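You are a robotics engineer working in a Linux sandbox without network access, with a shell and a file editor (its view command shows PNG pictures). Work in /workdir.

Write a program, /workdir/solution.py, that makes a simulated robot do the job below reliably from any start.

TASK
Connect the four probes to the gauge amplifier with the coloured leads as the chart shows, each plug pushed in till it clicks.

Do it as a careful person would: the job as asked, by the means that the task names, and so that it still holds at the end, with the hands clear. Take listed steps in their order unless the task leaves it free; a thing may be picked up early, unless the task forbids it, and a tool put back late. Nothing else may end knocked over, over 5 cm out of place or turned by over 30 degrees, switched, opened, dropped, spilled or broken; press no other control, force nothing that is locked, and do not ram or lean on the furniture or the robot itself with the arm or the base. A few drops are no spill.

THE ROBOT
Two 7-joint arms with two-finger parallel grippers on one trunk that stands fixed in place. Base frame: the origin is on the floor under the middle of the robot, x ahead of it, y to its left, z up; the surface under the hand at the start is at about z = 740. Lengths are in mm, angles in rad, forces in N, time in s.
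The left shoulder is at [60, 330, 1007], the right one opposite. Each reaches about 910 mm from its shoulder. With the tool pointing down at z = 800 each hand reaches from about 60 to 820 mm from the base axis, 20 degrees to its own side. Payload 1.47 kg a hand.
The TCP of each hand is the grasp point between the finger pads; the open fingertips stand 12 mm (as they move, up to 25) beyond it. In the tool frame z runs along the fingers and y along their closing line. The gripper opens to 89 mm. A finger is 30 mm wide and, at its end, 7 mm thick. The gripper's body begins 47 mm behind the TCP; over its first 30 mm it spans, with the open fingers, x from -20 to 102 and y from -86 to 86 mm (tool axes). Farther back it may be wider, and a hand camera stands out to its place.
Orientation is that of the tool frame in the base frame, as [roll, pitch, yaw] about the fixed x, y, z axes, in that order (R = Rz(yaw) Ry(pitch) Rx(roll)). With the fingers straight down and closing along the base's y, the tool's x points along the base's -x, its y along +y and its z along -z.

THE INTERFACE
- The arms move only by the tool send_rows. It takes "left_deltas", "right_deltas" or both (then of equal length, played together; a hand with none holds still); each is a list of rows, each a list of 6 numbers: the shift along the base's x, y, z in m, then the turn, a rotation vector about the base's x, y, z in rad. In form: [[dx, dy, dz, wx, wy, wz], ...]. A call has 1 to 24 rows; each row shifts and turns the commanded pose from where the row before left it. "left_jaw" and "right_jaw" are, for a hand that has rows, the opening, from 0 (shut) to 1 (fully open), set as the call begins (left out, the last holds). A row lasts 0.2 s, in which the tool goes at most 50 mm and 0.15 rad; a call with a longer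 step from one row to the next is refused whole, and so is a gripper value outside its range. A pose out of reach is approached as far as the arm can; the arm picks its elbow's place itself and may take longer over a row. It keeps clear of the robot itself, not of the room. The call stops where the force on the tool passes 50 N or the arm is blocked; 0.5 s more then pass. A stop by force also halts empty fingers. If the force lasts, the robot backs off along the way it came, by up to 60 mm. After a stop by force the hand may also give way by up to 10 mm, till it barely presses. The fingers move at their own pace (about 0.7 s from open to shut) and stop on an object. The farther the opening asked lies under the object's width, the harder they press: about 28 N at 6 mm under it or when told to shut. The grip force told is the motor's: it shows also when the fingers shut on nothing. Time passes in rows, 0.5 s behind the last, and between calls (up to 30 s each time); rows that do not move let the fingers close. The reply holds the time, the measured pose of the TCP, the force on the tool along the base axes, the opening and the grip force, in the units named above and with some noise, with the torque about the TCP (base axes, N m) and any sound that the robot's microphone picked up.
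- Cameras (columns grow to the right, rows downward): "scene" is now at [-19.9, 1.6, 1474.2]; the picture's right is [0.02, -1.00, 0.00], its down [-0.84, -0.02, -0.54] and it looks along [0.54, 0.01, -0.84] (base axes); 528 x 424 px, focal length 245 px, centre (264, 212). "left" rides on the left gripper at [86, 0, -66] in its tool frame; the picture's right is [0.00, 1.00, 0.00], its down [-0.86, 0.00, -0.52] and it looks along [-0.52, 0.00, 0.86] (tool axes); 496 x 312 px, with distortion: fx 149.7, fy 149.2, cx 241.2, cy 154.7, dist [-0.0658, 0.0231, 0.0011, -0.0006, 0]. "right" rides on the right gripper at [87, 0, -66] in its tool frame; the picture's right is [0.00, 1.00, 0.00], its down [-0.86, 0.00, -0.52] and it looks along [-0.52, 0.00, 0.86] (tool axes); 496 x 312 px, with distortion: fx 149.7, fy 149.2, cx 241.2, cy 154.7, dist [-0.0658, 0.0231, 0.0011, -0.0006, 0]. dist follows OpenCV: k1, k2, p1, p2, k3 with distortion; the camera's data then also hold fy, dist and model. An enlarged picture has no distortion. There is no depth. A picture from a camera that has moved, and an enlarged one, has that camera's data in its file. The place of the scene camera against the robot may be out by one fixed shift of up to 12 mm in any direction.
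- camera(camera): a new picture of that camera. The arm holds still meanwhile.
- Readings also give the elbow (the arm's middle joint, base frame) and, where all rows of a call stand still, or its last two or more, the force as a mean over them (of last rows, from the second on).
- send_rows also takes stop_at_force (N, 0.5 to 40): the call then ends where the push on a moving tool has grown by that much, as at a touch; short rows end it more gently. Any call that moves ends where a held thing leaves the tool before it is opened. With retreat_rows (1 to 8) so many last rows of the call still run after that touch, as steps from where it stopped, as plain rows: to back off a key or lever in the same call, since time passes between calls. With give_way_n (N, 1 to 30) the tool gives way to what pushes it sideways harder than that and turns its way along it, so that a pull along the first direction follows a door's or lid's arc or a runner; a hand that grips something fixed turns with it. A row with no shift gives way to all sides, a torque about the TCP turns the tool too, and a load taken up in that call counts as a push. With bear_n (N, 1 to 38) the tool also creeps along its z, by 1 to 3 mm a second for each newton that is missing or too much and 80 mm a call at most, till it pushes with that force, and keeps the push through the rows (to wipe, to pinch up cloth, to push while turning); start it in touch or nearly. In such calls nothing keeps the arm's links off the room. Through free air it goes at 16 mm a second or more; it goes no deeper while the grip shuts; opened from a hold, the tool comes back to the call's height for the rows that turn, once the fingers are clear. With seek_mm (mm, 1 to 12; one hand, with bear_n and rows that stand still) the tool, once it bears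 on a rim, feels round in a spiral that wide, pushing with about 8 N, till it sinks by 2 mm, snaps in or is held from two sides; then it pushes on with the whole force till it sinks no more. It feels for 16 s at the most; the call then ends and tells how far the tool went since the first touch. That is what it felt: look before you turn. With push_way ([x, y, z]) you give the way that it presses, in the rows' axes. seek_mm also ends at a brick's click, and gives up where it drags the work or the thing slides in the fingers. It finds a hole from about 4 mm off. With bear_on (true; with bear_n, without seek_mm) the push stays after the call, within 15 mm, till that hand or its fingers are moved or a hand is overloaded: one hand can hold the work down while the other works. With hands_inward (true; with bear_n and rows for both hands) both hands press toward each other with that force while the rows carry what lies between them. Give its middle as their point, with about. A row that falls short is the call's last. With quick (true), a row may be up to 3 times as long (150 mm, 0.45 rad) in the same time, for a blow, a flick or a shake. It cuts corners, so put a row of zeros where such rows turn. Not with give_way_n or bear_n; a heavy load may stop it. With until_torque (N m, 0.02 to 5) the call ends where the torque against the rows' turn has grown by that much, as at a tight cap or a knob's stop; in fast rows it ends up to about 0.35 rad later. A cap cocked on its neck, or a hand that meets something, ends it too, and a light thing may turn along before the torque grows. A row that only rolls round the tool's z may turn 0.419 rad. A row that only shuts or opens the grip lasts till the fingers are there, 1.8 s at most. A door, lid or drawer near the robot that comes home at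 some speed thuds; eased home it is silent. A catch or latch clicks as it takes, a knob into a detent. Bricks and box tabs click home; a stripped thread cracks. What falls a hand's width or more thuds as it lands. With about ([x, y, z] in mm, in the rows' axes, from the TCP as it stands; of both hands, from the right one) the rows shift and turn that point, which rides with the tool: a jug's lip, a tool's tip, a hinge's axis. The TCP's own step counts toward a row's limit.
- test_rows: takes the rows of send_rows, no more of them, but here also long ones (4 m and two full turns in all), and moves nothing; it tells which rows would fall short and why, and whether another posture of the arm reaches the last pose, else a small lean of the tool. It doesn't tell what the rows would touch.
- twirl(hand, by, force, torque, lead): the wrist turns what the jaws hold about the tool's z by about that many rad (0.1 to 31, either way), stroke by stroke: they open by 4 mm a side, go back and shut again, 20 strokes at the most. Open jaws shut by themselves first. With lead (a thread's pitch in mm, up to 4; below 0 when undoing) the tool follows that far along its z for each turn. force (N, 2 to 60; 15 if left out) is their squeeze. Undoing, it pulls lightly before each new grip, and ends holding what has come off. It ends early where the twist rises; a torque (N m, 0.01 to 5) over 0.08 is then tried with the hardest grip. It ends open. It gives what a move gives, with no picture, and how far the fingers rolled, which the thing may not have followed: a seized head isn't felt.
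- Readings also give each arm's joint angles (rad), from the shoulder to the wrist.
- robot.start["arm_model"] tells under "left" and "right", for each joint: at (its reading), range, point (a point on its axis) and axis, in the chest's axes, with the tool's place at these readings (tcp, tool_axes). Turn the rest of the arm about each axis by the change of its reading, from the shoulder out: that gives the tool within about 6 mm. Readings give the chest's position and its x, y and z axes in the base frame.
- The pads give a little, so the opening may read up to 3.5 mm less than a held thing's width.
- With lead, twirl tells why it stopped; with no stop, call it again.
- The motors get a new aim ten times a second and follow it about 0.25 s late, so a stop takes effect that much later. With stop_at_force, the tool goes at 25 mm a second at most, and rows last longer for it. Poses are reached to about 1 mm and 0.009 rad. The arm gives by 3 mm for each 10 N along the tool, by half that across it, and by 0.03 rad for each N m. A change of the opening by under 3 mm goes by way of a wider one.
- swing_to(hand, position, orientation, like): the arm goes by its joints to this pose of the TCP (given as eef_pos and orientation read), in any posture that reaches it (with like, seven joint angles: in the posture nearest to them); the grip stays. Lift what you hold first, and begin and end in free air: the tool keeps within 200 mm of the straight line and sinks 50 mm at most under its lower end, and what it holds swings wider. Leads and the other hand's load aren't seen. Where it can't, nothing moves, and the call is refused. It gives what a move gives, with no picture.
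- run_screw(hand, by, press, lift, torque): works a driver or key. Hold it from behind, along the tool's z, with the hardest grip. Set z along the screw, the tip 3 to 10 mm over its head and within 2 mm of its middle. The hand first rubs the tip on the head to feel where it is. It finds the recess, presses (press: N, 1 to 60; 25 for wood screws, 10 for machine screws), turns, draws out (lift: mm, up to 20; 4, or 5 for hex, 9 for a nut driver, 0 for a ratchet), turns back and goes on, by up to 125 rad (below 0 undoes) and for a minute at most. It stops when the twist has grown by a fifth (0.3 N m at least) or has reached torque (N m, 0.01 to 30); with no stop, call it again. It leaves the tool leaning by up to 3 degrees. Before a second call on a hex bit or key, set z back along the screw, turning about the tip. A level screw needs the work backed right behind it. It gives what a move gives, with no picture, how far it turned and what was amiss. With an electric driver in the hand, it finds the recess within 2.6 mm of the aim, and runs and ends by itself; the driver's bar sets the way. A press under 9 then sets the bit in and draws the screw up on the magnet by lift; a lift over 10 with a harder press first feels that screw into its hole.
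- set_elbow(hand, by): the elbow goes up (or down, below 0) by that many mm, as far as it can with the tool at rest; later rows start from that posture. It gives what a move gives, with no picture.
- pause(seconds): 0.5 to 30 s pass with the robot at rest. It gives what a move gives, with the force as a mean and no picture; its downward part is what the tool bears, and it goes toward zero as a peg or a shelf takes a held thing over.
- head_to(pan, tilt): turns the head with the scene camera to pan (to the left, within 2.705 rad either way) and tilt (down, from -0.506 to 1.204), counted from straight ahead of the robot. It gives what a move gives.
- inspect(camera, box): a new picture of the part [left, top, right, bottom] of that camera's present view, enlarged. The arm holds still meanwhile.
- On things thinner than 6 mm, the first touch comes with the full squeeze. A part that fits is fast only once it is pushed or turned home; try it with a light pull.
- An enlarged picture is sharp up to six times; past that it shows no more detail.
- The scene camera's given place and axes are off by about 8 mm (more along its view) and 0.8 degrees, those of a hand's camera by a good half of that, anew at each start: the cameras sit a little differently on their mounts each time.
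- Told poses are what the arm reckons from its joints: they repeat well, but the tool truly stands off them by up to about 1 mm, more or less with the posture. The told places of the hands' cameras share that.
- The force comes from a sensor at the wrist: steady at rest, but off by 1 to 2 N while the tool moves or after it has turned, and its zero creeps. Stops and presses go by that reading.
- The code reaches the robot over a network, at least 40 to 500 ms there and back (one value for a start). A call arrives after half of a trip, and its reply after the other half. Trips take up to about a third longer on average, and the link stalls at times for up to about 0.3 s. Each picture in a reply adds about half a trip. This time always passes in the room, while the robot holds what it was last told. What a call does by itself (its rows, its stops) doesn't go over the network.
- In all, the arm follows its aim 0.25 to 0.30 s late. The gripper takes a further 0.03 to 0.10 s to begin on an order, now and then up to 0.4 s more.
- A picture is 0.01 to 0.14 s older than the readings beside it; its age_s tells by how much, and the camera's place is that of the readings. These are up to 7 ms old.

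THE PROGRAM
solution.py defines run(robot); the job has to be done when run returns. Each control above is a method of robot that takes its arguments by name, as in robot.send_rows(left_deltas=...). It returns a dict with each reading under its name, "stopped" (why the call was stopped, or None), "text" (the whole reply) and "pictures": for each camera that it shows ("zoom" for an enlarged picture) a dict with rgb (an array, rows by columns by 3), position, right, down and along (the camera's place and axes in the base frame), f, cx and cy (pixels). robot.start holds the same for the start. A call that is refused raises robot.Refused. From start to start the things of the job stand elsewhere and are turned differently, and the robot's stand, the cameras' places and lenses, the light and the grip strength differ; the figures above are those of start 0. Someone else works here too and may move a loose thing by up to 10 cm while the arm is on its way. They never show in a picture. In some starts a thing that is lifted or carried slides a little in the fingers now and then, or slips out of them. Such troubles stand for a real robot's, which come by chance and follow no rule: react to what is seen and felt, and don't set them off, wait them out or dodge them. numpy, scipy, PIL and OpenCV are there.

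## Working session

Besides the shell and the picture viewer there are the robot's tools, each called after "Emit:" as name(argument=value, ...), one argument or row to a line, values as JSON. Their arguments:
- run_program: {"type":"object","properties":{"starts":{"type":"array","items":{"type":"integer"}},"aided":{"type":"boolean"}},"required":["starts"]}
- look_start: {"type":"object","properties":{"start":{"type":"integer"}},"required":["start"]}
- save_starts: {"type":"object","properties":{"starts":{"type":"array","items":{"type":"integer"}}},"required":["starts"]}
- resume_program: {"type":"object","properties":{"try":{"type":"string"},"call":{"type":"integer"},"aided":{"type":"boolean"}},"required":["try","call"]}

Start 0 reads:
t: 0.0
left_eef_pos: [444.1, 131.1, 997.7]
left_orientation: [3.14, 0.0, 3.142]
left_wrist_force: [0.0, 0.0, 0.0]
left_torque: [0.0, 0.0, 0.0]
left_finger_gap: 89.0
left_grip_force: 0.0
left_joint angles: [0.728, -0.147, -0.236, 2.107, -0.038, 1.178, -2.632]
left_elbow: [74.0, 333.9, 1303.9]
right_eef_pos: [436.3, -154.6, 1027.2]
right_orientation: [3.141, 0.0, 3.142]
right_wrist_force: [0.0, 0.0, 0.0]
right_torque: [0.0, 0.0, 0.0]
right_finger_gap: 89.0
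right_grip_force: 0.0
right_joint angles: [1.452, -0.36, -0.88, 2.086, -0.284, 1.302, -2.459]
right_elbow: [92.1, -405.8, 1293.1]
chest position: [0.1, -0.1, 1007.0]
chest axes: [[1.0, 0.0004, 0.0], [-0.0004, 1.0, 0.0], [0.0, 0.0, 1.0]]
head pan, tilt: [0.019, 0.997]
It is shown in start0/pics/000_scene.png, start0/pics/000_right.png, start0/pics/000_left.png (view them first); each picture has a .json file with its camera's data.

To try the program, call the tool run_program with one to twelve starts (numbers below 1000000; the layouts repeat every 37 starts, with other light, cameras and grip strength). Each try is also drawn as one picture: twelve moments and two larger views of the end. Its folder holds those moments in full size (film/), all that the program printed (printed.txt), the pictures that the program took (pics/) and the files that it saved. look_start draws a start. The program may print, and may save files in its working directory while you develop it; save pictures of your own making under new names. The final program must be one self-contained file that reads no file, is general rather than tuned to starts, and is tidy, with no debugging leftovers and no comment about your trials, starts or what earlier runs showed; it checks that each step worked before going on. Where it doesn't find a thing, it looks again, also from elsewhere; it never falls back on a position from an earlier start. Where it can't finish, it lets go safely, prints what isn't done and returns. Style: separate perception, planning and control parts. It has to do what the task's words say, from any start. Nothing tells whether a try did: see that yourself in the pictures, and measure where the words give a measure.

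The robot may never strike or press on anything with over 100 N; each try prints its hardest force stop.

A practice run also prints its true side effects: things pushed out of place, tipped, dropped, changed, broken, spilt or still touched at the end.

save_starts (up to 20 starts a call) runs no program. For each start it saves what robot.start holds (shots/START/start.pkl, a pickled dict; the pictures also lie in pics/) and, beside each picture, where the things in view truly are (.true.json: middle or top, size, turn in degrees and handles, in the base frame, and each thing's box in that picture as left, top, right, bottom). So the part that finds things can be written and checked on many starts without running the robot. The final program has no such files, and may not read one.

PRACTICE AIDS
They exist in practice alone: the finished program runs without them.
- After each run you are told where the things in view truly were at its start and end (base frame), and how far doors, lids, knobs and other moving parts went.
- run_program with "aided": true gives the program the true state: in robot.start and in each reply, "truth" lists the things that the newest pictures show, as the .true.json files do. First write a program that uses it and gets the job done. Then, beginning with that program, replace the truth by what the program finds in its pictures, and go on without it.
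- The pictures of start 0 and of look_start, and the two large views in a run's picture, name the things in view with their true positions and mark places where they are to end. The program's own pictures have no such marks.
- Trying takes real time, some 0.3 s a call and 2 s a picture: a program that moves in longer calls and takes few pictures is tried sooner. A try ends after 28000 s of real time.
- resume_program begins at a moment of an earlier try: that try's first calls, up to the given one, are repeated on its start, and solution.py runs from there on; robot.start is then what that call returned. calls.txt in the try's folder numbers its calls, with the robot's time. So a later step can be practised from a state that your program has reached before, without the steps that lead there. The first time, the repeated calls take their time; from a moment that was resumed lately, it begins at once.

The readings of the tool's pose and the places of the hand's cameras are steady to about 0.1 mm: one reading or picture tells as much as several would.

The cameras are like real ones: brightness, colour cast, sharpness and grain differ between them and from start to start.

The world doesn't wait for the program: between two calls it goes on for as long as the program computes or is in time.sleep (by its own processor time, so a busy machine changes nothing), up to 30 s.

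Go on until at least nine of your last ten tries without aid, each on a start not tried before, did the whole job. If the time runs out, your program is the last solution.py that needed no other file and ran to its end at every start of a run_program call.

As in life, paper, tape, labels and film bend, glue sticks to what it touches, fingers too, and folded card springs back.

```bash
cd /workdir; ls -laR . | head -50; cat start0/pics/*.json; nproc; free -g; python3 -c "import cv2, scipy, numpy, sys; print(cv2.__version__, scipy.__version__, numpy.__version__, sys.version)"
```

```text
.:
total 16
drwxr-xr-x  4 agent agent 4096 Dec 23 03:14 .
drwxr-xr-x 22 root  root  4096 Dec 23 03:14 ..
drwxr-xr-x  2 agent agent 4096 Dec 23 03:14 pics
drwxr-xr-x  3 agent agent 4096 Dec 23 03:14 start0

./pics:
total 8
drwxr-xr-x 2 agent agent 4096 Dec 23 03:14 .
drwxr-xr-x 4 agent agent 4096 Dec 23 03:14 ..

./start0:
total 12
drwxr-xr-x 3 agent agent 4096 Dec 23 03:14 .
drwxr-xr-x 4 agent agent 4096 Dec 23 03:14 ..
drwxr-xr-x 2 agent agent 4096 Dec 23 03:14 pics

./start0/pics:
total 712
drwxr-xr-x 2 agent agent   4096 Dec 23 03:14 .
drwxr-xr-x 3 agent agent   4096 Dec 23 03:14 ..
-rw-r--r-- 1 agent agent    268 Jan  1  1970 000_left.json
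-rw-r--r-- 1 agent agent 216724 Jan  1  1970 000_left.png
-rw-r--r-- 1 agent agent    272 Jan  1  1970 000_right.json
-rw-r--r-- 1 agent agent 194359 Jan  1  1970 000_right.png
-rw-r--r-- 1 agent agent    192 Jan  1  1970 000_scene.json
-rw-r--r-- 1 agent agent 292203 Jan  1  1970 000_scene.png
{"position": [357.3, 131.3, 1064.5], "right": [0.0009, 1.0, 0.0013], "down": [0.856, -0.0014, 0.517], "along": [0.517, 0.0007, -0.856], "f": 149.7, "cx": 241.2, "cy": 154.7, "fy": 149.2, "dist": [-0.0658, 0.0231, 0.0011, -0.0006, 0], "model": "radial", "age_s": 0.113}{"position": [347.8, -154.8, 1092.7], "right": [0.0006, 1.0, 0.001], "down": [0.8559, -0.0011, 0.5171], "along": [0.5171, 0.0006, -0.8559], "f": 149.7, "cx": 241.2, "cy": 154.7, "fy": 149.2, "dist": [-0.0658, 0.0231, 0.0011, -0.0006, 0], "model": "radial", "age_s": 0.117}{"position": [-19.9, 1.6, 1474.2], "right": [0.02, -0.9998, 0.0], "down": [-0.8392, -0.0168, -0.5435], "along": [0.5434, 0.0109, -0.8394], "f": 245.1, "cx": 264.0, "cy": 212.0, "age_s": 0.094}2
               total        used        free      shared  buff/cache   available
Mem:               3           0           3           0           0           3
Swap:              0           0           0
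4.12.0 1.16.1 2.3.5 3.13.15 (main, Aug  5 2026, 12:25:43) [GCC 15.3.0]
```

View /workdir/start0/pics/000_scene.png

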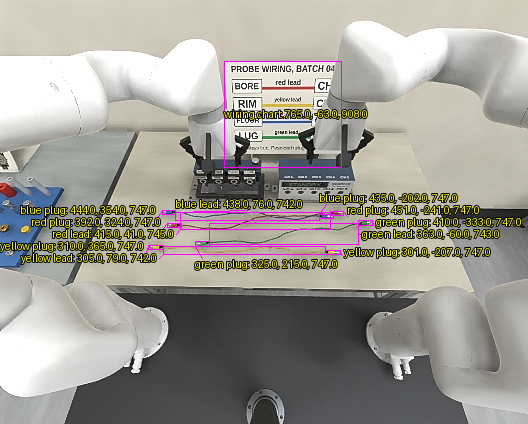

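View /workdir/start0/pics/000_right.png

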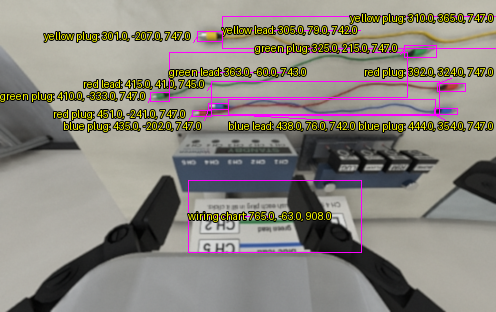

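View /workdir/start0/pics/000_left.png

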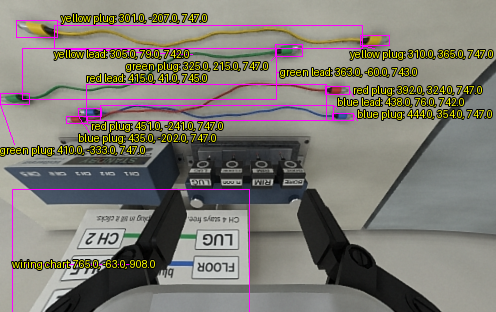

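Emit:
save_starts(
  starts=[0,1,2,3,4,5,6,7,8,9,10,11,12,13,14,15,16,17,18,19],
)

```text
shots/0: start.pkl, pics/000_scene.true.json, pics/000_right.true.json, pics/000_left.true.json
shots/1: start.pkl, pics/000_scene.true.json, pics/000_right.true.json, pics/000_left.true.json
shots/2: start.pkl, pics/000_scene.true.json, pics/000_right.true.json, pics/000_left.true.json
shots/3: start.pkl, pics/000_scene.true.json, pics/000_right.true.json, pics/000_left.true.json
shots/4: start.pkl, pics/000_scene.true.json, pics/000_right.true.json, pics/000_left.true.json
shots/5: start.pkl, pics/000_scene.true.json, pics/000_right.true.json, pics/000_left.true.json
shots/6: start.pkl, pics/000_scene.true.json, pics/000_right.true.json, pics/000_left.true.json
shots/7: start.pkl, pics/000_scene.true.json, pics/000_right.true.json, pics/000_left.true.json
shots/8: start.pkl, pics/000_scene.true.json, pics/000_right.true.json, pics/000_left.true.json
shots/9: start.pkl, pics/000_scene.true.json, pics/000_right.true.json, pics/000_left.true.json
shots/10: start.pkl, pics/000_scene.true.json, pics/000_right.true.json, pics/000_left.true.json
shots/11: start.pkl, pics/000_scene.true.json, pics/000_right.true.json, pics/000_left.true.json
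shots/12: start.pkl, pics/000_scene.true.json, pics/000_right.true.json, pics/000_left.true.json
shots/13: start.pkl, pics/000_scene.true.json, pics/000_right.true.json, pics/000_left.true.json
shots/14: start.pkl, pics/000_scene.true.json, pics/000_right.true.json, pics/000_left.true.json
shots/15: start.pkl, pics/000_scene.true.json, pics/000_right.true.json, pics/000_left.true.json
shots/16: start.pkl, pics/000_scene.true.json, pics/000_right.true.json, pics/000_left.true.json
shots/17: start.pkl, pics/000_scene.true.json, pics/000_right.true.json, pics/000_left.true.json
shots/18: start.pkl, pics/000_scene.true.json, pics/000_right.true.json, pics/000_left.true.json
shots/19: start.pkl, pics/000_scene.true.json, pics/000_right.true.json, pics/000_left.true.json
```

Emit:
look_start(
  start=1,
)

```text
t: 0.0
left_eef_pos: [449.0, 230.6, 994.6]
left_orientation: [3.142, 0.0, -3.14]
left_wrist_force: [0.0, 0.0, 0.0]
left_torque: [0.0, 0.0, 0.0]
left_finger_gap: 88.8
left_grip_force: 0.1
left_joint angles: [1.384, -0.48, -0.974, 2.199, -0.414, 1.255, -2.538]
left_elbow: [82.2, 445.2, 1281.0]
right_eef_pos: [370.5, -126.6, 1081.4]
right_orientation: [3.141, 0.0, 3.142]
right_wrist_force: [0.0, 0.0, 0.0]
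right_torque: [0.0, 0.0, 0.0]
right_finger_gap: 88.8
right_grip_force: 0.1
right_joint angles: [1.061, -0.398, -0.386, 2.072, -0.147, 1.442, -2.419]
right_elbow: [44.0, -400.0, 1295.9]
chest position: [-0.0, -0.1, 1007.1]
chest axes: [[1.0, 0.0004, 0.0], [-0.0004, 1.0, 0.0], [0.0, 0.0, 1.0]]
head pan, tilt: [-0.075, 0.96]
pictures: runs/002_start1/pics/000_scene.png, runs/002_start1/pics/000_right.png, runs/002_start1/pics/000_left.png
```

```bash
cd /workdir; ls shots/0 shots/0/pics; cat shots/0/pics/000_scene.true.json | python3 -m json.tool --compact; echo; cat shots/0/pics/000_left.true.json; python3 -c "
import pickle
d=pickle.load(open('shots/0/start.pkl','rb'))
for k,v in d.items():
    if k=='pictures':
        for c,p in v.items(): print(c,{a:(b if a!='rgb' else b.shape) for a,b in p.items()})
    else: print(k,v)
"
```

```text
shots/0:
pics
start.pkl

shots/0/pics:
000_left.json
000_left.png
000_left.true.json
000_right.json
000_right.png
000_right.true.json
000_scene.json
000_scene.png
000_scene.true.json
{"time_s":0.0,"things":[{"name":"red lead","centre":[415.0,41.0,745.0],"corners":[[392.0,302.0,747.0],[451.0,-220.0,747.0],[451.0,-220.0,747.0],[392.0,302.0,747.0]],"top_z":750.0,"box":[180,212,330,229]},{"name":"red plug","centre":[392.0,324.0,747.0],"size":[14.0,14.0,48.0],"yaw":179.0,"tilt":90,"foot_top_z":[739.0,755.0],"box":[167,223,181,227]},{"name":"red plug","centre":[451.0,-241.0,747.0],"size":[14.0,14.0,48.0],"yaw":1.0,"tilt":90,"foot_top_z":[738.0,756.0],"box":[330,211,343,215]},{"name":"yellow lead","centre":[305.0,79.0,742.0],"corners":[[309.0,343.0,747.0],[301.0,-185.0,747.0],[301.0,-185.0,747.0],[309.0,343.0,747.0]],"top_z":747.0,"box":[163,246,325,254]},{"name":"yellow plug","centre":[310.0,365.0,747.0],"size":[14.0,14.0,48.0],"yaw":3.0,"tilt":90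,"foot_top_z":[740.0,754.0],"box":[148,245,163,249]},{"name":"yellow plug","centre":[301.0,-207.0,747.0],"size":[14.0,14.0,48.0],"yaw":3.0,"tilt":90,"foot_top_z":[740.0,754.0],"box":[325,250,340,254]},{"name":"blue lead","centre":[438.0,76.0,742.0],"corners":[[444.0,332.0,747.0],[435.0,-180.0,747.0],[435.0,-180.0,747.0],[444.0,332.0,747.0]],"top_z":747.0,"box":[175,212,319,220]},{"name":"blue plug","centre":[444.0,354.0,747.0],"size":[14.0,14.0,48.0],"yaw":178.0,"tilt":90,"foot_top_z":[739.0,755.0],"box":[162,210,175,214]},{"name":"blue plug","centre":[435.0,-202.0,747.0],"size":[14.0,14.0,48.0],"yaw":0.0,"tilt":90,"foot_top_z":[739.0,755.0],"box":[319,214,333,218]},{"name":"green lead","centre":[363.0,-60.0,743.0],"corners":[[328.0,193.0,747.0],[407.0,-311.0,747.0],[407.0,-311.0,747.0],[328.0,193.0,747.0]],"top_z":747.0,"box":[209,223,358,244]},{"name":"green plug","centre":[325.0,215.0,747.0],"size":[14.0,14.0,48.0],"yaw":-172.0,"tilt":90,"foot_top_z":[739.0,755.0],"box":[195,241,209,246]},{"name":"green plug","centre":[410.0,-333.0,747.0],"size":[14.0,14.0,48.0],"yaw":11.0,"tilt":90,"foot_top_z":[739.0,755.0],"box":[358,220,372,225]},{"name":"wiring chart","centre":[765.0,-63.0,908.0],"size":[420.0,193.0,335.0],"yaw":-89.0,"tilt":0,"foot_top_z":[740.0,1075.0],"box":[224,61,341,167]}]}

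{"time_s": 0.0, "things": [{"name": "red lead", "centre": [415.0, 41.0, 745.0], "corners": [[392.0, 302.0, 747.0], [451.0, -220.0, 747.0], [451.0, -220.0, 747.0], [392.0, 302.0, 747.0]], "top_z": 750.0, "box": [86, 84, 326, 120]}, {"name": "red plug", "centre": [392.0, 324.0, 747.0], "size": [14.0, 14.0, 48.0], "yaw": 179.0, "tilt": 90, "foot_top_z": [739.0, 755.0], "box": [325, 86, 349, 94]}, {"name": "red plug", "centre": [451.0, -241.0, 747.0], "size": [14.0, 14.0, 48.0], "yaw": 1.0, "tilt": 90, "foot_top_z": [738.0, 756.0], "box": [66, 116, 87, 123]}, {"name": "yellow lead", "centre": [305.0, 79.0, 742.0], "corners": [[309.0, 343.0, 747.0], [301.0, -185.0, 747.0], [301.0, -185.0, 747.0], [309.0, 343.0, 747.0]], "top_z": 747.0, "box": [54, 25, 362, 48]}, {"name": "yellow plug", "centre": [310.0, 365.0, 747.0], "size": [14.0, 14.0, 48.0], "yaw": 3.0, "tilt": 90, "foot_top_z": [740.0, 754.0], "box": [360, 35, 389, 45]}, {"name": "yellow plug", "centre": [301.0, -207.0, 747.0], "size": [14.0, 14.0, 48.0], "yaw": 3.0, "tilt": 90, "foot_top_z": [740.0, 754.0], "box": [16, 20, 57, 37]}, {"name": "blue lead", "centre": [438.0, 76.0, 742.0], "corners": [[444.0, 332.0, 747.0], [435.0, -180.0, 747.0], [435.0, -180.0, 747.0], [444.0, 332.0, 747.0]], "top_z": 747.0, "box": [100, 105, 333, 120]}, {"name": "blue plug", "centre": [444.0, 354.0, 747.0], "size": [14.0, 14.0, 48.0], "yaw": 178.0, "tilt": 90, "foot_top_z": [739.0, 755.0], "box": [332, 113, 353, 120]}, {"name": "blue plug", "centre": [435.0, -202.0, 747.0], "size": [14.0, 14.0, 48.0], "yaw": 0.0, "tilt": 90, "foot_top_z": [739.0, 755.0], "box": [78, 108, 101, 116]}, {"name": "green lead", "centre": [363.0, -60.0, 743.0], "corners": [[328.0, 193.0, 747.0], [407.0, -311.0, 747.0], [407.0, -311.0, 747.0], [328.0, 193.0, 747.0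]], "top_z": 747.0, "box": [22, 48, 276, 99]}, {"name": "green plug", "centre": [325.0, 215.0, 747.0], "size": [14.0, 14.0, 48.0], "yaw": -172.0, "tilt": 90, "foot_top_z": [739.0, 755.0], "box": [275, 44, 302, 56]}, {"name": "green plug", "centre": [410.0, -333.0, 747.0], "size": [14.0, 14.0, 48.0], "yaw": 11.0, "tilt": 90, "foot_top_z": [739.0, 755.0], "box": [0, 93, 29, 104]}, {"name": "wiring chart", "centre": [765.0, -63.0, 908.0], "size": [420.0, 193.0, 335.0], "yaw": -89.0, "tilt": 0, "foot_top_z": [740.0, 1075.0], "box": [12, 189, 249, 338]}]}stopped None
text t: 0.0
left_eef_pos: [444.1, 131.1, 997.7]
left_orientation: [3.14, 0.0, 3.142]
left_wrist_force: [0.0, 0.0, 0.0]
left_torque: [0.0, 0.0, 0.0]
left_finger_gap: 89.0
left_grip_force: 0.0
left_joint angles: [0.728, -0.147, -0.236, 2.107, -0.038, 1.178, -2.632]
left_elbow: [74.0, 333.9, 1303.9]
right_eef_pos: [436.3, -154.6, 1027.2]
right_orientation: [3.141, 0.0, 3.142]
right_wrist_force: [0.0, 0.0, 0.0]
right_torque: [0.0, 0.0, 0.0]
right_finger_gap: 89.0
right_grip_force: 0.0
right_joint angles: [1.452, -0.36, -0.88, 2.086, -0.284, 1.302, -2.459]
right_elbow: [92.1, -405.8, 1293.1]
chest position: [0.1, -0.1, 1007.0]
chest axes: [[1.0, 0.0004, 0.0], [-0.0004, 1.0, 0.0], [0.0, 0.0, 1.0]]
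head pan, tilt: [0.019, 0.997]
t 0.0
left_eef_pos [444.1, 131.1, 997.7]
left_orientation [3.14, 0.0, 3.142]
left_wrist_force [0.0, 0.0, 0.0]
left_torque [0.0, 0.0, 0.0]
left_finger_gap 89.0
left_grip_force 0.0
left_joint angles [0.728, -0.147, -0.236, 2.107, -0.038, 1.178, -2.632]
left_elbow [74.0, 333.9, 1303.9]
right_eef_pos [436.3, -154.6, 1027.2]
right_orientation [3.141, 0.0, 3.142]
right_wrist_force [0.0, 0.0, 0.0]
right_torque [0.0, 0.0, 0.0]
right_finger_gap 89.0
right_grip_force 0.0
right_joint angles [1.452, -0.36, -0.88, 2.086, -0.284, 1.302, -2.459]
right_elbow [92.1, -405.8, 1293.1]
chest position [0.1, -0.1, 1007.0]
chest axes [[1.0, 0.0004, 0.0], [-0.0004, 1.0, 0.0], [0.0, 0.0, 1.0]]
head pan, tilt [0.019, 0.997]
scene {'position': array([ -19.9,    1.6, 1474.2]), 'right': array([ 0.02  , -0.9998,  0.    ]), 'down': array([-0.8392, -0.0168, -0.5435]), 'along': array([ 0.5434,  0.0109, -0.8394]), 'f': 245.1, 'cx': 264.0, 'cy': 212.0, 'age_s': 0.094, 'rgb': (424, 528, 3)}
right {'position': array([ 347.8, -154.8, 1092.7]), 'right': array([6.e-04, 1.e+00, 1.e-03]), 'down': array([ 0.8559, -0.0011,  0.5171]), 'along': array([ 5.171e-01,  6.000e-04, -8.559e-01]), 'f': 149.7, 'cx': 241.2, 'cy': 154.7, 'fy': 149.2, 'dist': array([-0.0658,  0.0231,  0.0011, -0.0006,  0.    ]), 'model': 'radial', 'age_s': 0.117, 'rgb': (312, 496, 3)}
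left {'position': array([ 357.3,  131.3, 1064.5]), 'right': array([9.0e-04, 1.0e+00, 1.3e-03]), 'down': array([ 0.856 , -0.0014,  0.517 ]), 'along': array([ 5.17e-01,  7.00e-04, -8.56e-01]), 'f': 149.7, 'cx': 241.2, 'cy': 154.7, 'fy': 149.2, 'dist': array([-0.0658,  0.0231,  0.0011, -0.0006,  0.    ]), 'model': 'radial', 'age_s': 0.113, 'rgb': (312, 496, 3)}
arm_model {'left': {'at': [0.7285, -0.14573, -0.23614, 2.10626, -0.0377, 1.17792, -2.63265], 'range': [[-3.05433, 3.05433], [-2.02458, 2.05949], [-3.05433, 3.05433], [-0.05236, 3.15905], [-3.05433, 3.05433], [-1.65806, 3.10669], [-3.05433, 3.05433]], 'point': [[60.0, 330.0, 0.0], [60.0, 330.0, 0.0], [28.2, 358.3, 289.9], [74.1, 333.9, 297.3], [377.7, 167.8, 237.5], [377.7, 167.8, 237.5], [444.0, 130.9, 140.5]], 'axis': [[0.0, 0.0, -1.0], [0.6657, 0.7462, 0.0], [0.1084, -0.0967, -0.9894], [0.4745, 0.8796, -0.034], [-0.8066, 0.4499, 0.3834], [0.4874, 0.8732, 0.0007], [0.0002, -0.0009, 1.0]], 'slides': [False, False, False, False, False, False, False], 'tcp': [444.0, 131.0, -9.3], 'tool_axes': [[-1.0, 0.0001, 0.0002], [0.0001, 1.0, 0.0009], [-0.0002, 0.0009, -1.0]]}, 'right': {'at': [1.45142, -0.35971, -0.88052, 2.08497, -0.28501, 1.30219, -2.46004], 'range': [[-3.05433, 3.05433], [-2.02458, 2.05949], [-3.05433, 3.05433], [-0.05236, 3.15905], [-3.05433, 3.05433], [-1.65806, 3.10669], [-3.05433, 3.05433]], 'point': [[60.0, -330.0, 0.0], [60.0, -330.0, 0.0], [47.7, -432.4, 274.3], [91.6, -406.1, 286.0], [377.2, -202.7, 266.9], [377.2, -202.7, 266.9], [436.3, -154.8, 169.9]], 'axis': [[0.0, 0.0, 1.0], [-0.9929, 0.1191, 0.0], [-0.0419, -0.3494, 0.936], [-0.5463, 0.7924, 0.2714], [0.749, 0.6072, -0.2652], [-0.6297, 0.7768, 0.0002], [0.0, 0.0003, -1.0]], 'slides': [False, False, False, False, False, False, False], 'tcp': [436.3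, -154.8, 20.1], 'tool_axes': [[-1.0, 0.0004, 0.0], [0.0004, 1.0, 0.0003], [0.0, 0.0003, -1.0]]}}
```

View /workdir/runs/002_start1/pics/000_scene.png

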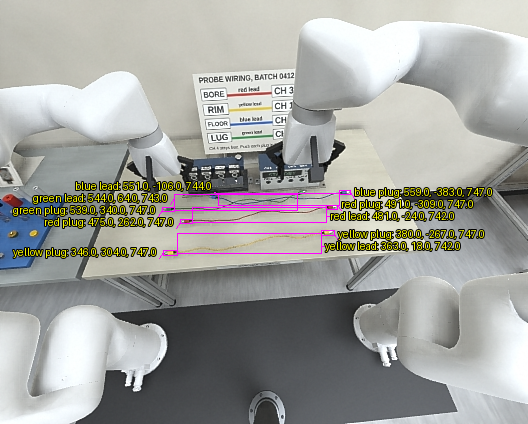

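Emit:
save_starts(
  starts=[20,21,22,23,24,25,26,27,28,29,30,31,32,33,34,35,36],
)

```text
shots/20: start.pkl, pics/000_scene.true.json, pics/000_right.true.json, pics/000_left.true.json
shots/21: start.pkl, pics/000_scene.true.json, pics/000_right.true.json, pics/000_left.true.json
shots/22: start.pkl, pics/000_scene.true.json, pics/000_right.true.json, pics/000_left.true.json
shots/23: start.pkl, pics/000_scene.true.json, pics/000_right.true.json, pics/000_left.true.json
shots/24: start.pkl, pics/000_scene.true.json, pics/000_right.true.json, pics/000_left.true.json
shots/25: start.pkl, pics/000_scene.true.json, pics/000_right.true.json, pics/000_left.true.json
shots/26: start.pkl, pics/000_scene.true.json, pics/000_right.true.json, pics/000_left.true.json
shots/27: start.pkl, pics/000_scene.true.json, pics/000_right.true.json, pics/000_left.true.json
shots/28: start.pkl, pics/000_scene.true.json, pics/000_right.true.json, pics/000_left.true.json
shots/29: start.pkl, pics/000_scene.true.json, pics/000_right.true.json, pics/000_left.true.json
shots/30: start.pkl, pics/000_scene.true.json, pics/000_right.true.json, pics/000_left.true.json
shots/31: start.pkl, pics/000_scene.true.json, pics/000_right.true.json, pics/000_left.true.json
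shots/32: start.pkl, pics/000_scene.true.json, pics/000_right.true.json, pics/000_left.true.json
shots/33: start.pkl, pics/000_scene.true.json, pics/000_right.true.json, pics/000_left.true.json
shots/34: start.pkl, pics/000_scene.true.json, pics/000_right.true.json, pics/000_left.true.json
shots/35: start.pkl, pics/000_scene.true.json, pics/000_right.true.json, pics/000_left.true.json
shots/36: start.pkl, pics/000_scene.true.json, pics/000_right.true.json, pics/000_left.true.json
```

```bash
cd /workdir; cat > stats.py <<'E'
import json,pickle,numpy as np,cv2
for s in range(37):
    th={}
    for c in ('scene','left','right'):
        for t in json.load(open(f'shots/{s}/pics/000_{c}.true.json'))['things']:
            th[(t['name'],tuple(t.get('centre',t.get('top',[]))))]=t
    d=pickle.load(open(f'shots/{s}/start.pkl','rb'))
    print(s,d['left_eef_pos'],d['right_eef_pos'],d['head pan, tilt'],[ (c,p['f'],p['rgb'].shape[:2]) for c,p in d['pictures'].items()])
    print('   ',' | '.join(f"{k[0][:1]} {[int(x) for x in k[1]]} {t.get('yaw')}" for k,t in sorted(th.items()) if 'plug' in k[0]))
    print('   ',' | '.join(f"{k[0]} {[int(x) for x in k[1]]} {t.get('yaw')} {t.get('size')}" for k,t in sorted(th.items()) if 'plug' not in k[0] and 'lead' not in k[0]))
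ims=[cv2.imread(f'shots/{s}/pics/000_scene.png') for s in range(36)]
for k in range(3):
    g=np.vstack([np.hstack([i[:330,40:500] for i in ims[k*12+r*4:k*12+r*4+4]]) for r in range(3)])
    cv2.imwrite(f'pics/grid{k}.png',g)
E
python3 stats.py
```

```text
0 [444.1, 131.1, 997.7] [436.3, -154.6, 1027.2] [0.019, 0.997] [('scene', 245.1, (424, 528)), ('right', 149.7, (312, 496)), ('left', 149.7, (312, 496))]
    b [435, -202, 747] 0.0 | b [444, 354, 747] 178.0 | g [325, 215, 747] -172.0 | g [410, -333, 747] 11.0 | r [392, 324, 747] 179.0 | r [451, -241, 747] 1.0 | y [301, -207, 747] 3.0 | y [310, 365, 747] 3.0
    wiring chart [765, -63, 908] -89.0 [420.0, 193.0, 335.0]
1 [449.0, 230.6, 994.6] [370.5, -126.6, 1081.4] [-0.075, 0.96] [('scene', 222.6, (424, 528)), ('right', 149.7, (312, 496)), ('left', 149.7, (312, 496))]
    b [559, -383, 747] 4.0 | b [585, 165, 747] 163.0 | g [539, 340, 747] 0.0 | g [575, -205, 747] -149.0 | r [475, 262, 747] -179.0 | r [491, -309, 747] 2.0 | y [346, 304, 747] 7.0 | y [380, -267, 747] 7.0
    
2 [443.9, 130.2, 993.0] [482.9, -255.4, 985.4] [0.056, 1.018] [('scene', 263.1, (424, 528)), ('right', 149.7, (312, 496)), ('left', 149.7, (312, 496))]
    b [426, -348, 747] -2.0 | b [453, 206, 747] 176.0 | g [311, -257, 747] 1.0 | g [318, 296, 747] 17.0 | r [371, -333, 747] -2.0 | r [394, 238, 747] 177.0 | y [270, -153, 747] 167.0 | y [395, 396, 747] -13.0
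    wiring chart [768, -4, 908] -91.0 [420.0, 193.0, 335.0]
3 [419.5, 195.7, 1036.3] [361.6, -151.5, 1082.8] [-0.042, 0.983] [('scene', 197.2, (424, 528)), ('right', 149.7, (312, 496)), ('left', 149.7, (312, 496))]
    b [427, 240, 747] 8.0 | b [461, -307, 747] 1.0 | g [390, -181, 747] -6.0 | g [489, 365, 747] 164.0 | r [440, -238, 747] 176.0 | r [528, 325, 747] 161.0 | y [313, -213, 747] -3.0 | y [379, 355, 747] -3.0
    
4 [578.5, 214.7, 987.5] [417.1, -200.7, 1017.3] [-0.079, 0.883] [('scene', 253.8, (424, 528)), ('right', 149.7, (312, 496)), ('left', 149.7, (312, 496))]
    b [393, 293, 747] -177.0 | b [404, -243, 747] 0.0 | g [439, 282, 747] 178.0 | g [459, -248, 747] 37.0 | r [466, 178, 747] -179.0 | r [484, -393, 747] 3.0 | y [304, 177, 747] 8.0 | y [346, -392, 747] 13.0
    wiring chart [762, -52, 908] -91.0 [420.0, 193.0, 335.0]
5 [554.3, 351.5, 1025.8] [446.7, -120.9, 1051.1] [0.244, 0.979] [('scene', 236.4, (424, 528)), ('right', 149.7, (312, 496)), ('left', 149.7, (312, 496))]
    b [436, 428, 747] 177.0 | b [469, -123, 747] 3.0 | g [359, -126, 747] -13.0 | g [492, 409, 747] 163.0 | r [425, -72, 747] -14.0 | r [564, 482, 747] 165.0 | y [319, -94, 747] 4.0 | y [320, 478, 747] 4.0
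    wiring chart [809, 90, 908] -90.0 [420.0, 193.0, 335.0]
6 [480.4, 233.1, 983.5] [542.6, -261.7, 1000.4] [-0.103, 0.96] [('scene', 219.8, (424, 528)), ('right', 149.7, (312, 496)), ('left', 149.7, (312, 496))]
    b [427, 236, 747] -180.0 | b [439, -319, 747] 2.0 | g [306, -347, 747] -1.0 | g [342, 207, 747] 164.0 | r [372, 297, 747] 180.0 | r [380, -274, 747] 2.0 | y [279, -168, 747] 2.0 | y [299, 403, 747] 1.0
    wiring chart [759, -10, 908] -90.0 [420.0, 193.0, 335.0]
7 [388.8, 251.3, 1082.9] [440.8, -140.2, 1011.6] [0.08, 0.958] [('scene', 207.6, (424, 528)), ('right', 149.7, (312, 496)), ('left', 149.7, (312, 496))]
    b [505, 221, 747] 179.0 | b [506, -334, 747] 1.0 | g [343, -261, 747] 1.0 | g [379, 294, 747] 180.0 | r [404, 387, 747] -177.0 | r [445, -183, 747] 5.0 | y [335, 398, 747] 4.0 | y [357, -171, 747] -164.0
    
8 [434.8, 158.8, 1058.8] [403.4, -227.3, 1078.3] [-0.225, 1.047] [('scene', 243.2, (424, 528)), ('right', 149.7, (312, 496)), ('left', 149.7, (312, 496))]
    b [435, -242, 747] -1.0 | b [456, 313, 747] 176.0 | g [349, -331, 747] -1.0 | g [479, 202, 747] -28.0 | r [467, 124, 747] 178.0 | r [486, -447, 747] 3.0 | y [221, -439, 747] -3.0 | y [294, 128, 747] -4.0
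    wiring chart [759, -60, 908] -90.0 [420.0, 193.0, 335.0]
9 [385.2, 70.4, 1066.4] [406.5, -220.1, 1024.8] [-0.042, 0.99] [('scene', 219.2, (424, 528)), ('right', 149.7, (312, 496)), ('left', 149.7, (312, 496))]
    b [463, -270, 747] -4.0 | b [514, 283, 747] 174.0 | g [362, -382, 747] -2.0 | g [409, 171, 747] 164.0 | r [412, -219, 747] -5.0 | r [470, 349, 747] 173.0 | y [287, -321, 747] 3.0 | y [300, 251, 747] 2.0
    
10 [381.6, 85.5, 1063.9] [594.0, -274.6, 977.1] [-0.023, 0.942] [('scene', 263.9, (424, 528)), ('right', 149.7, (312, 496)), ('left', 149.7, (312, 496))]
    b [481, -437, 747] -5.0 | b [541, 115, 747] 174.0 | g [504, 221, 747] 175.0 | g [509, -335, 747] 0.0 | r [565, -229, 747] -3.0 | r [605, 341, 747] 176.0 | y [342, -259, 747] 1.0 | y [371, 312, 747] 1.0
    wiring chart [866, -72, 908] -91.0 [420.0, 193.0, 335.0]
11 [421.9, 190.9, 1082.3] [436.7, -153.3, 1036.5] [-0.047, 1.031] [('scene', 234.9, (424, 528)), ('right', 149.7, (312, 496)), ('left', 149.7, (312, 496))]
    b [435, 196, 747] -179.0 | b [454, -359, 747] 3.0 | g [340, -228, 747] -7.0 | g [419, 319, 747] 180.0 | r [394, -183, 747] -1.0 | r [412, 386, 747] 174.0 | y [237, -313, 747] 2.0 | y [259, 258, 747] 1.0
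    wiring chart [759, -32, 908] -90.0 [420.0, 193.0, 335.0]
12 [531.9, 156.0, 973.7] [434.2, -158.7, 1032.4] [-0.106, 1.018] [('scene', 270.2, (424, 528)), ('right', 149.7, (312, 496)), ('left', 149.7, (312, 496))]
    b [425, 295, 747] -177.0 | b [470, -259, 747] 6.0 | g [300, -241, 747] 6.0 | g [318, 308, 747] -170.0 | r [380, -258, 747] 0.0 | r [390, 313, 747] 178.0 | y [339, -369, 747] 0.0 | y [481, 111, 749] 64.0
    wiring chart [765, 9, 908] -92.0 [420.0, 193.0, 335.0]
13 [435.9, 156.2, 1056.2] [574.0, -321.2, 990.0] [0.04, 0.988] [('scene', 265.1, (424, 528)), ('right', 149.7, (312, 496)), ('left', 149.7, (312, 496))]
    b [467, -164, 747] 24.0 | b [477, 370, 747] -175.0 | g [292, 208, 747] -13.0 | g [404, -305, 747] 7.0 | r [415, 181, 747] -169.0 | r [544, -372, 747] 14.0 | y [306, -164, 747] 4.0 | y [365, 405, 747] 7.0
    wiring chart [809, -10, 908] -90.0 [420.0, 193.0, 335.0]
14 [446.8, 120.0, 985.7] [420.3, -194.7, 1017.0] [-0.18, 0.927] [('scene', 254.8, (424, 528)), ('right', 149.7, (312, 496)), ('left', 149.7, (312, 496))]
    b [499, -349, 747] -4.0 | b [519, 209, 747] -179.0 | g [439, 181, 747] 11.0 | g [541, -366, 747] -162.0 | r [534, -478, 747] 1.0 | r [564, 92, 747] 176.0 | y [389, 134, 747] 5.0 | y [406, -437, 747] 6.0
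    
15 [414.1, 206.2, 1070.0] [405.0, -223.4, 1067.9] [-0.101, 1.129] [('scene', 268.3, (424, 528)), ('right', 149.7, (312, 496)), ('left', 149.7, (312, 496))]
    b [396, 184, 747] -178.0 | b [420, -370, 747] 3.0 | g [351, -303, 748] -158.0 | g [353, 246, 747] 1.0 | r [449, -203, 747] 1.0 | r [452, 369, 747] 179.0 | y [259, 141, 747] 11.0 | y [365, -415, 747] -177.0
    
16 [452.4, 98.6, 991.2] [456.0, -237.2, 1004.2] [-0.209, 1.058] [('scene', 206.6, (424, 528)), ('right', 149.7, (312, 496)), ('left', 149.7, (312, 496))]
    b [445, 183, 749] -3.0 | b [453, -368, 747] 178.0 | g [319, -402, 747] 2.0 | g [332, 154, 747] 163.0 | r [413, -418, 747] -1.0 | r [460, 151, 747] -9.0 | y [237, 271, 747] 8.0 | y [278, -299, 747] 8.0
    wiring chart [763, -21, 908] -90.0 [420.0, 193.0, 335.0]
17 [389.9, 38.8, 1083.1] [364.6, -285.1, 1082.6] [-0.131, 1.124] [('scene', 253.8, (424, 528)), ('right', 149.7, (312, 496)), ('left', 149.7, (312, 496))]
    b [412, -382, 747] -6.0 | b [458, 168, 747] 170.0 | g [343, 125, 747] 161.0 | g [372, -430, 747] 7.0 | r [387, -265, 747] -2.0 | r [467, 296, 747] 164.0 | y [236, 49, 747] 12.0 | y [315, -517, 747] 12.0
    wiring chart [763, -90, 908] -90.0 [420.0, 193.0, 335.0]
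18 [421.3, 190.6, 1070.2] [426.4, -179.4, 1051.9] [-0.042, 0.937] [('scene', 220.6, (424, 528)), ('right', 149.7, (312, 496)), ('left', 149.7, (312, 496))]
    b [518, 261, 747] -179.0 | b [538, -294, 747] 3.0 | g [568, 245, 747] 165.0 | g [571, -311, 747] 3.0 | r [434, 360, 747] -176.0 | r [479, -210, 747] 5.0 | y [376, 217, 747] 15.0 | y [491, -342, 747] 15.0
    
19 [424.4, 185.6, 1053.2] [437.4, -150.5, 1025.7] [-0.138, 1.019] [('scene', 199.0, (424, 528)), ('right', 149.7, (312, 496)), ('left', 149.7, (312, 496))]
    b [467, -228, 747] -3.0 | b [504, 327, 747] 175.0 | g [388, -260, 747] -7.0 | g [445, 282, 747] 166.0 | r [408, -382, 747] 179.0 | r [412, 183, 747] -28.0 | y [294, 231, 747] 9.0 | y [343, -338, 747] 9.0
    wiring chart [809, -10, 908] -90.0 [420.0, 193.0, 335.0]
20 [442.1, 133.9, 1053.2] [409.3, -214.8, 1036.6] [-0.037, 0.951] [('scene', 242.0, (424, 528)), ('right', 149.7, (312, 496)), ('left', 149.7, (312, 496))]
    b [510, -395, 747] -4.0 | b [547, 157, 747] 172.0 | g [375, 244, 747] 4.0 | g [405, -307, 748] -155.0 | r [524, 283, 747] -177.0 | r [562, -284, 747] 2.0 | y [324, 161, 747] 10.0 | y [416, -401, 747] 18.0
    
21 [439.0, 147.8, 1026.7] [429.5, -173.6, 1033.7] [0.059, 0.913] [('scene', 224.7, (424, 528)), ('right', 149.7, (312, 496)), ('left', 149.7, (312, 496))]
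    b [503, -307, 747] 9.0 | b [508, 230, 747] 171.0 | g [438, -270, 747] 2.0 | g [454, 285, 747] 165.0 | r [469, 397, 747] 175.0 | r [476, -175, 747] 3.0 | y [522, 127, 747] 162.0 | y [551, -425, 747] 10.0
    
22 [438.3, 148.1, 994.1] [414.3, -206.4, 1067.8] [-0.035, 1.009] [('scene', 228.5, (424, 528)), ('right', 149.7, (312, 496)), ('left', 149.7, (312, 496))]
    b [420, -324, 747] -1.0 | b [435, 228, 747] 178.0 | g [302, 303, 747] 162.0 | g [350, -251, 747] 8.0 | r [371, 147, 747] -177.0 | r [423, -421, 747] 14.0 | y [276, -379, 747] 2.0 | y [301, 192, 747] 2.0
    wiring chart [763, -54, 908] -91.0 [420.0, 193.0, 335.0]
23 [426.7, 178.0, 1075.4] [402.3, -228.6, 1083.3] [-0.033, 1.002] [('scene', 243.8, (424, 528)), ('right', 149.7, (312, 496)), ('left', 149.7, (312, 496))]
    b [433, -186, 747] -4.0 | b [504, 363, 747] 172.0 | g [416, -344, 747] -9.0 | g [454, 208, 747] -179.0 | r [373, -191, 747] -6.0 | r [445, 376, 747] 172.0 | y [307, -213, 747] -1.0 | y [355, 357, 747] -1.0
    wiring chart [761, 52, 908] -88.0 [420.0, 193.0, 335.0]
24 [427.2, 178.6, 1010.0] [437.7, -150.5, 990.8] [0.042, 1.04] [('scene', 214.6, (424, 528)), ('right', 149.7, (312, 496)), ('left', 149.7, (312, 496))]
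    b [416, -167, 747] -1.0 | b [435, 388, 747] 177.0 | g [318, -239, 747] -4.0 | g [382, 313, 747] 163.0 | r [368, -380, 747] 0.0 | r [380, 192, 747] 178.0 | y [224, -333, 747] 0.0 | y [261, 238, 747] 0.0
    wiring chart [769, -20, 908] -91.0 [420.0, 193.0, 335.0]
25 [419.0, 196.2, 1075.4] [448.8, -114.1, 1028.0] [0.096, 0.96] [('scene', 247.5, (424, 528)), ('right', 149.7, (312, 496)), ('left', 149.7, (312, 496))]
    b [516, -300, 747] 0.0 | b [520, 256, 747] 179.0 | g [340, 291, 747] -174.0 | g [404, -256, 747] 8.0 | r [458, -372, 747] -2.0 | r [484, 199, 747] 177.0 | y [349, -112, 747] -13.0 | y [472, 441, 747] -10.0
    wiring chart [815, 43, 908] -91.0 [420.0, 193.0, 335.0]
26 [452.7, 337.7, 1011.1] [454.5, -88.0, 1045.5] [0.164, 1.023] [('scene', 262.8, (424, 528)), ('right', 149.7, (312, 496)), ('left', 149.7, (312, 496))]
    b [404, -196, 747] -5.0 | b [455, 348, 747] 179.0 | g [338, 482, 747] -170.0 | g [464, -57, 747] 11.0 | r [353, -251, 747] 32.0 | r [430, 304, 747] -40.0 | y [282, -266, 747] 4.0 | y [282, 306, 747] 4.0
    wiring chart [764, 104, 908] -88.0 [420.0, 193.0, 335.0]
27 [413.8, 207.6, 1078.6] [421.9, -190.1, 1032.2] [-0.017, 0.967] [('scene', 212.7, (424, 528)), ('right', 149.7, (312, 496)), ('left', 149.7, (312, 496))]
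    b [455, 250, 747] -178.0 | b [481, -305, 747] 4.0 | g [342, 284, 747] 179.0 | g [371, -253, 747] -20.0 | r [403, 184, 747] -174.0 | r [474, -383, 747] 8.0 | y [328, -200, 747] 177.0 | y [426, 360, 747] -10.0
    
28 [462.0, 15.4, 1072.3] [490.9, -314.6, 1030.1] [-0.028, 1.026] [('scene', 218.6, (424, 528)), ('right', 149.7, (312, 496)), ('left', 149.7, (312, 496))]
    b [400, 214, 747] -2.0 | b [402, -339, 747] -175.0 | g [441, -402, 747] 10.0 | g [445, 144, 747] 16.0 | r [372, 99, 747] -173.0 | r [479, -454, 747] 1.0 | y [243, -285, 747] 0.0 | y [286, 285, 747] -1.0
    wiring chart [763, -222, 908] -92.0 [420.0, 193.0, 335.0]
29 [453.9, 86.9, 1050.8] [404.7, -224.1, 1030.7] [-0.058, 0.998] [('scene', 258.2, (424, 528)), ('right', 149.7, (312, 496)), ('left', 149.7, (312, 496))]
    b [404, -399, 747] -3.0 | b [467, 139, 747] 171.0 | g [312, -316, 747] -9.0 | g [424, 225, 747] 177.0 | r [403, 297, 747] -170.0 | r [468, -262, 747] 15.0 | y [272, -334, 747] 1.0 | y [297, 237, 747] 1.0
    wiring chart [762, -58, 908] -88.0 [420.0, 193.0, 335.0]
30 [373.3, 118.6, 1078.8] [437.0, -152.2, 1041.1] [0.075, 1.033] [('scene', 245.3, (424, 528)), ('right', 149.7, (312, 496)), ('left', 149.7, (312, 496))]
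    b [428, -256, 747] 10.0 | b [439, 289, 747] -169.0 | g [348, -230, 747] 1.0 | g [374, 325, 747] 162.0 | r [417, 365, 747] 5.0 | r [443, -201, 747] -179.0 | y [244, 273, 747] 5.0 | y [257, -298, 747] 5.0
    wiring chart [761, 6, 908] -89.0 [420.0, 193.0, 335.0]
31 [440.8, 139.3, 1031.8] [424.5, -184.9, 1062.6] [-0.08, 1.014] [('scene', 242.6, (424, 528)), ('right', 149.7, (312, 496)), ('left', 149.7, (312, 496))]
    b [383, 295, 747] 8.0 | b [408, -261, 747] 9.0 | g [344, 338, 747] 15.0 | g [462, -201, 747] 14.0 | r [322, -352, 747] 2.0 | r [346, 216, 747] -175.0 | y [301, 198, 747] 11.0 | y [364, -368, 747] 7.0
    wiring chart [759, -10, 908] -90.0 [420.0, 193.0, 335.0]
32 [433.0, 161.5, 1068.0] [570.5, -251.8, 979.7] [0.12, 0.815] [('scene', 270.0, (424, 528)), ('right', 149.7, (312, 496)), ('left', 149.7, (312, 496))]
    b [520, 293, 747] 180.0 | b [525, -262, 747] 0.0 | g [390, 285, 747] 2.0 | g [456, -266, 747] 56.0 | r [479, 208, 747] -177.0 | r [514, -362, 747] 4.0 | y [351, -221, 747] -5.0 | y [432, 342, 747] 3.0
    wiring chart [863, -30, 908] -89.0 [420.0, 193.0, 335.0]
33 [401.1, 231.5, 1064.5] [452.0, -99.3, 1012.5] [0.173, 1.023] [('scene', 248.1, (424, 528)), ('right', 149.7, (312, 496)), ('left', 149.7, (312, 496))]
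    b [371, -222, 747] -9.0 | b [462, 326, 747] 170.0 | g [294, -234, 747] 0.0 | g [332, 320, 747] 153.0 | r [347, 456, 747] -180.0 | r [359, -116, 747] 2.0 | y [254, -175, 747] 2.0 | y [275, 396, 747] 2.0
    wiring chart [761, 63, 908] -92.0 [420.0, 193.0, 335.0]
34 [412.1, 210.5, 1075.5] [598.5, -269.3, 982.5] [0.01, 0.937] [('scene', 215.1, (424, 528)), ('right', 149.7, (312, 496)), ('left', 149.7, (312, 496))]
    b [479, 204, 747] -159.0 | b [500, -346, 747] -3.0 | g [413, 214, 747] 168.0 | g [451, -340, 747] 7.0 | r [544, 400, 747] -177.0 | r [571, -172, 747] 4.0 | y [332, 249, 747] 10.0 | y [395, -319, 747] 10.0
    wiring chart [859, -10, 908] -90.0 [420.0, 193.0, 335.0]
35 [385.9, 67.8, 1075.2] [380.8, -262.9, 1072.4] [-0.133, 1.016] [('scene', 272.5, (424, 528)), ('right', 149.7, (312, 496)), ('left', 149.7, (312, 496))]
    b [453, 187, 747] -180.0 | b [463, -368, 747] 2.0 | g [317, -264, 747] 2.0 | g [332, 291, 747] 163.0 | r [394, 128, 747] 179.0 | r [395, -443, 747] 1.0 | y [261, -425, 747] 3.0 | y [269, 146, 747] 3.0
    
36 [455.3, 83.3, 1031.8] [427.7, -312.9, 1064.3] [-0.157, 1.038] [('scene', 219.8, (424, 528)), ('right', 149.7, (312, 496)), ('left', 149.7, (312, 496))]
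    b [434, -268, 747] -3.0 | b [467, 285, 747] 175.0 | g [242, -289, 747] 6.0 | g [362, 241, 747] 24.0 | r [471, 134, 747] 178.0 | r [475, -432, 747] 1.0 | y [251, 185, 747] -171.0 | y [373, -369, 747] 10.0
    wiring chart [759, -60, 908] -90.0 [420.0, 193.0, 335.0]
```

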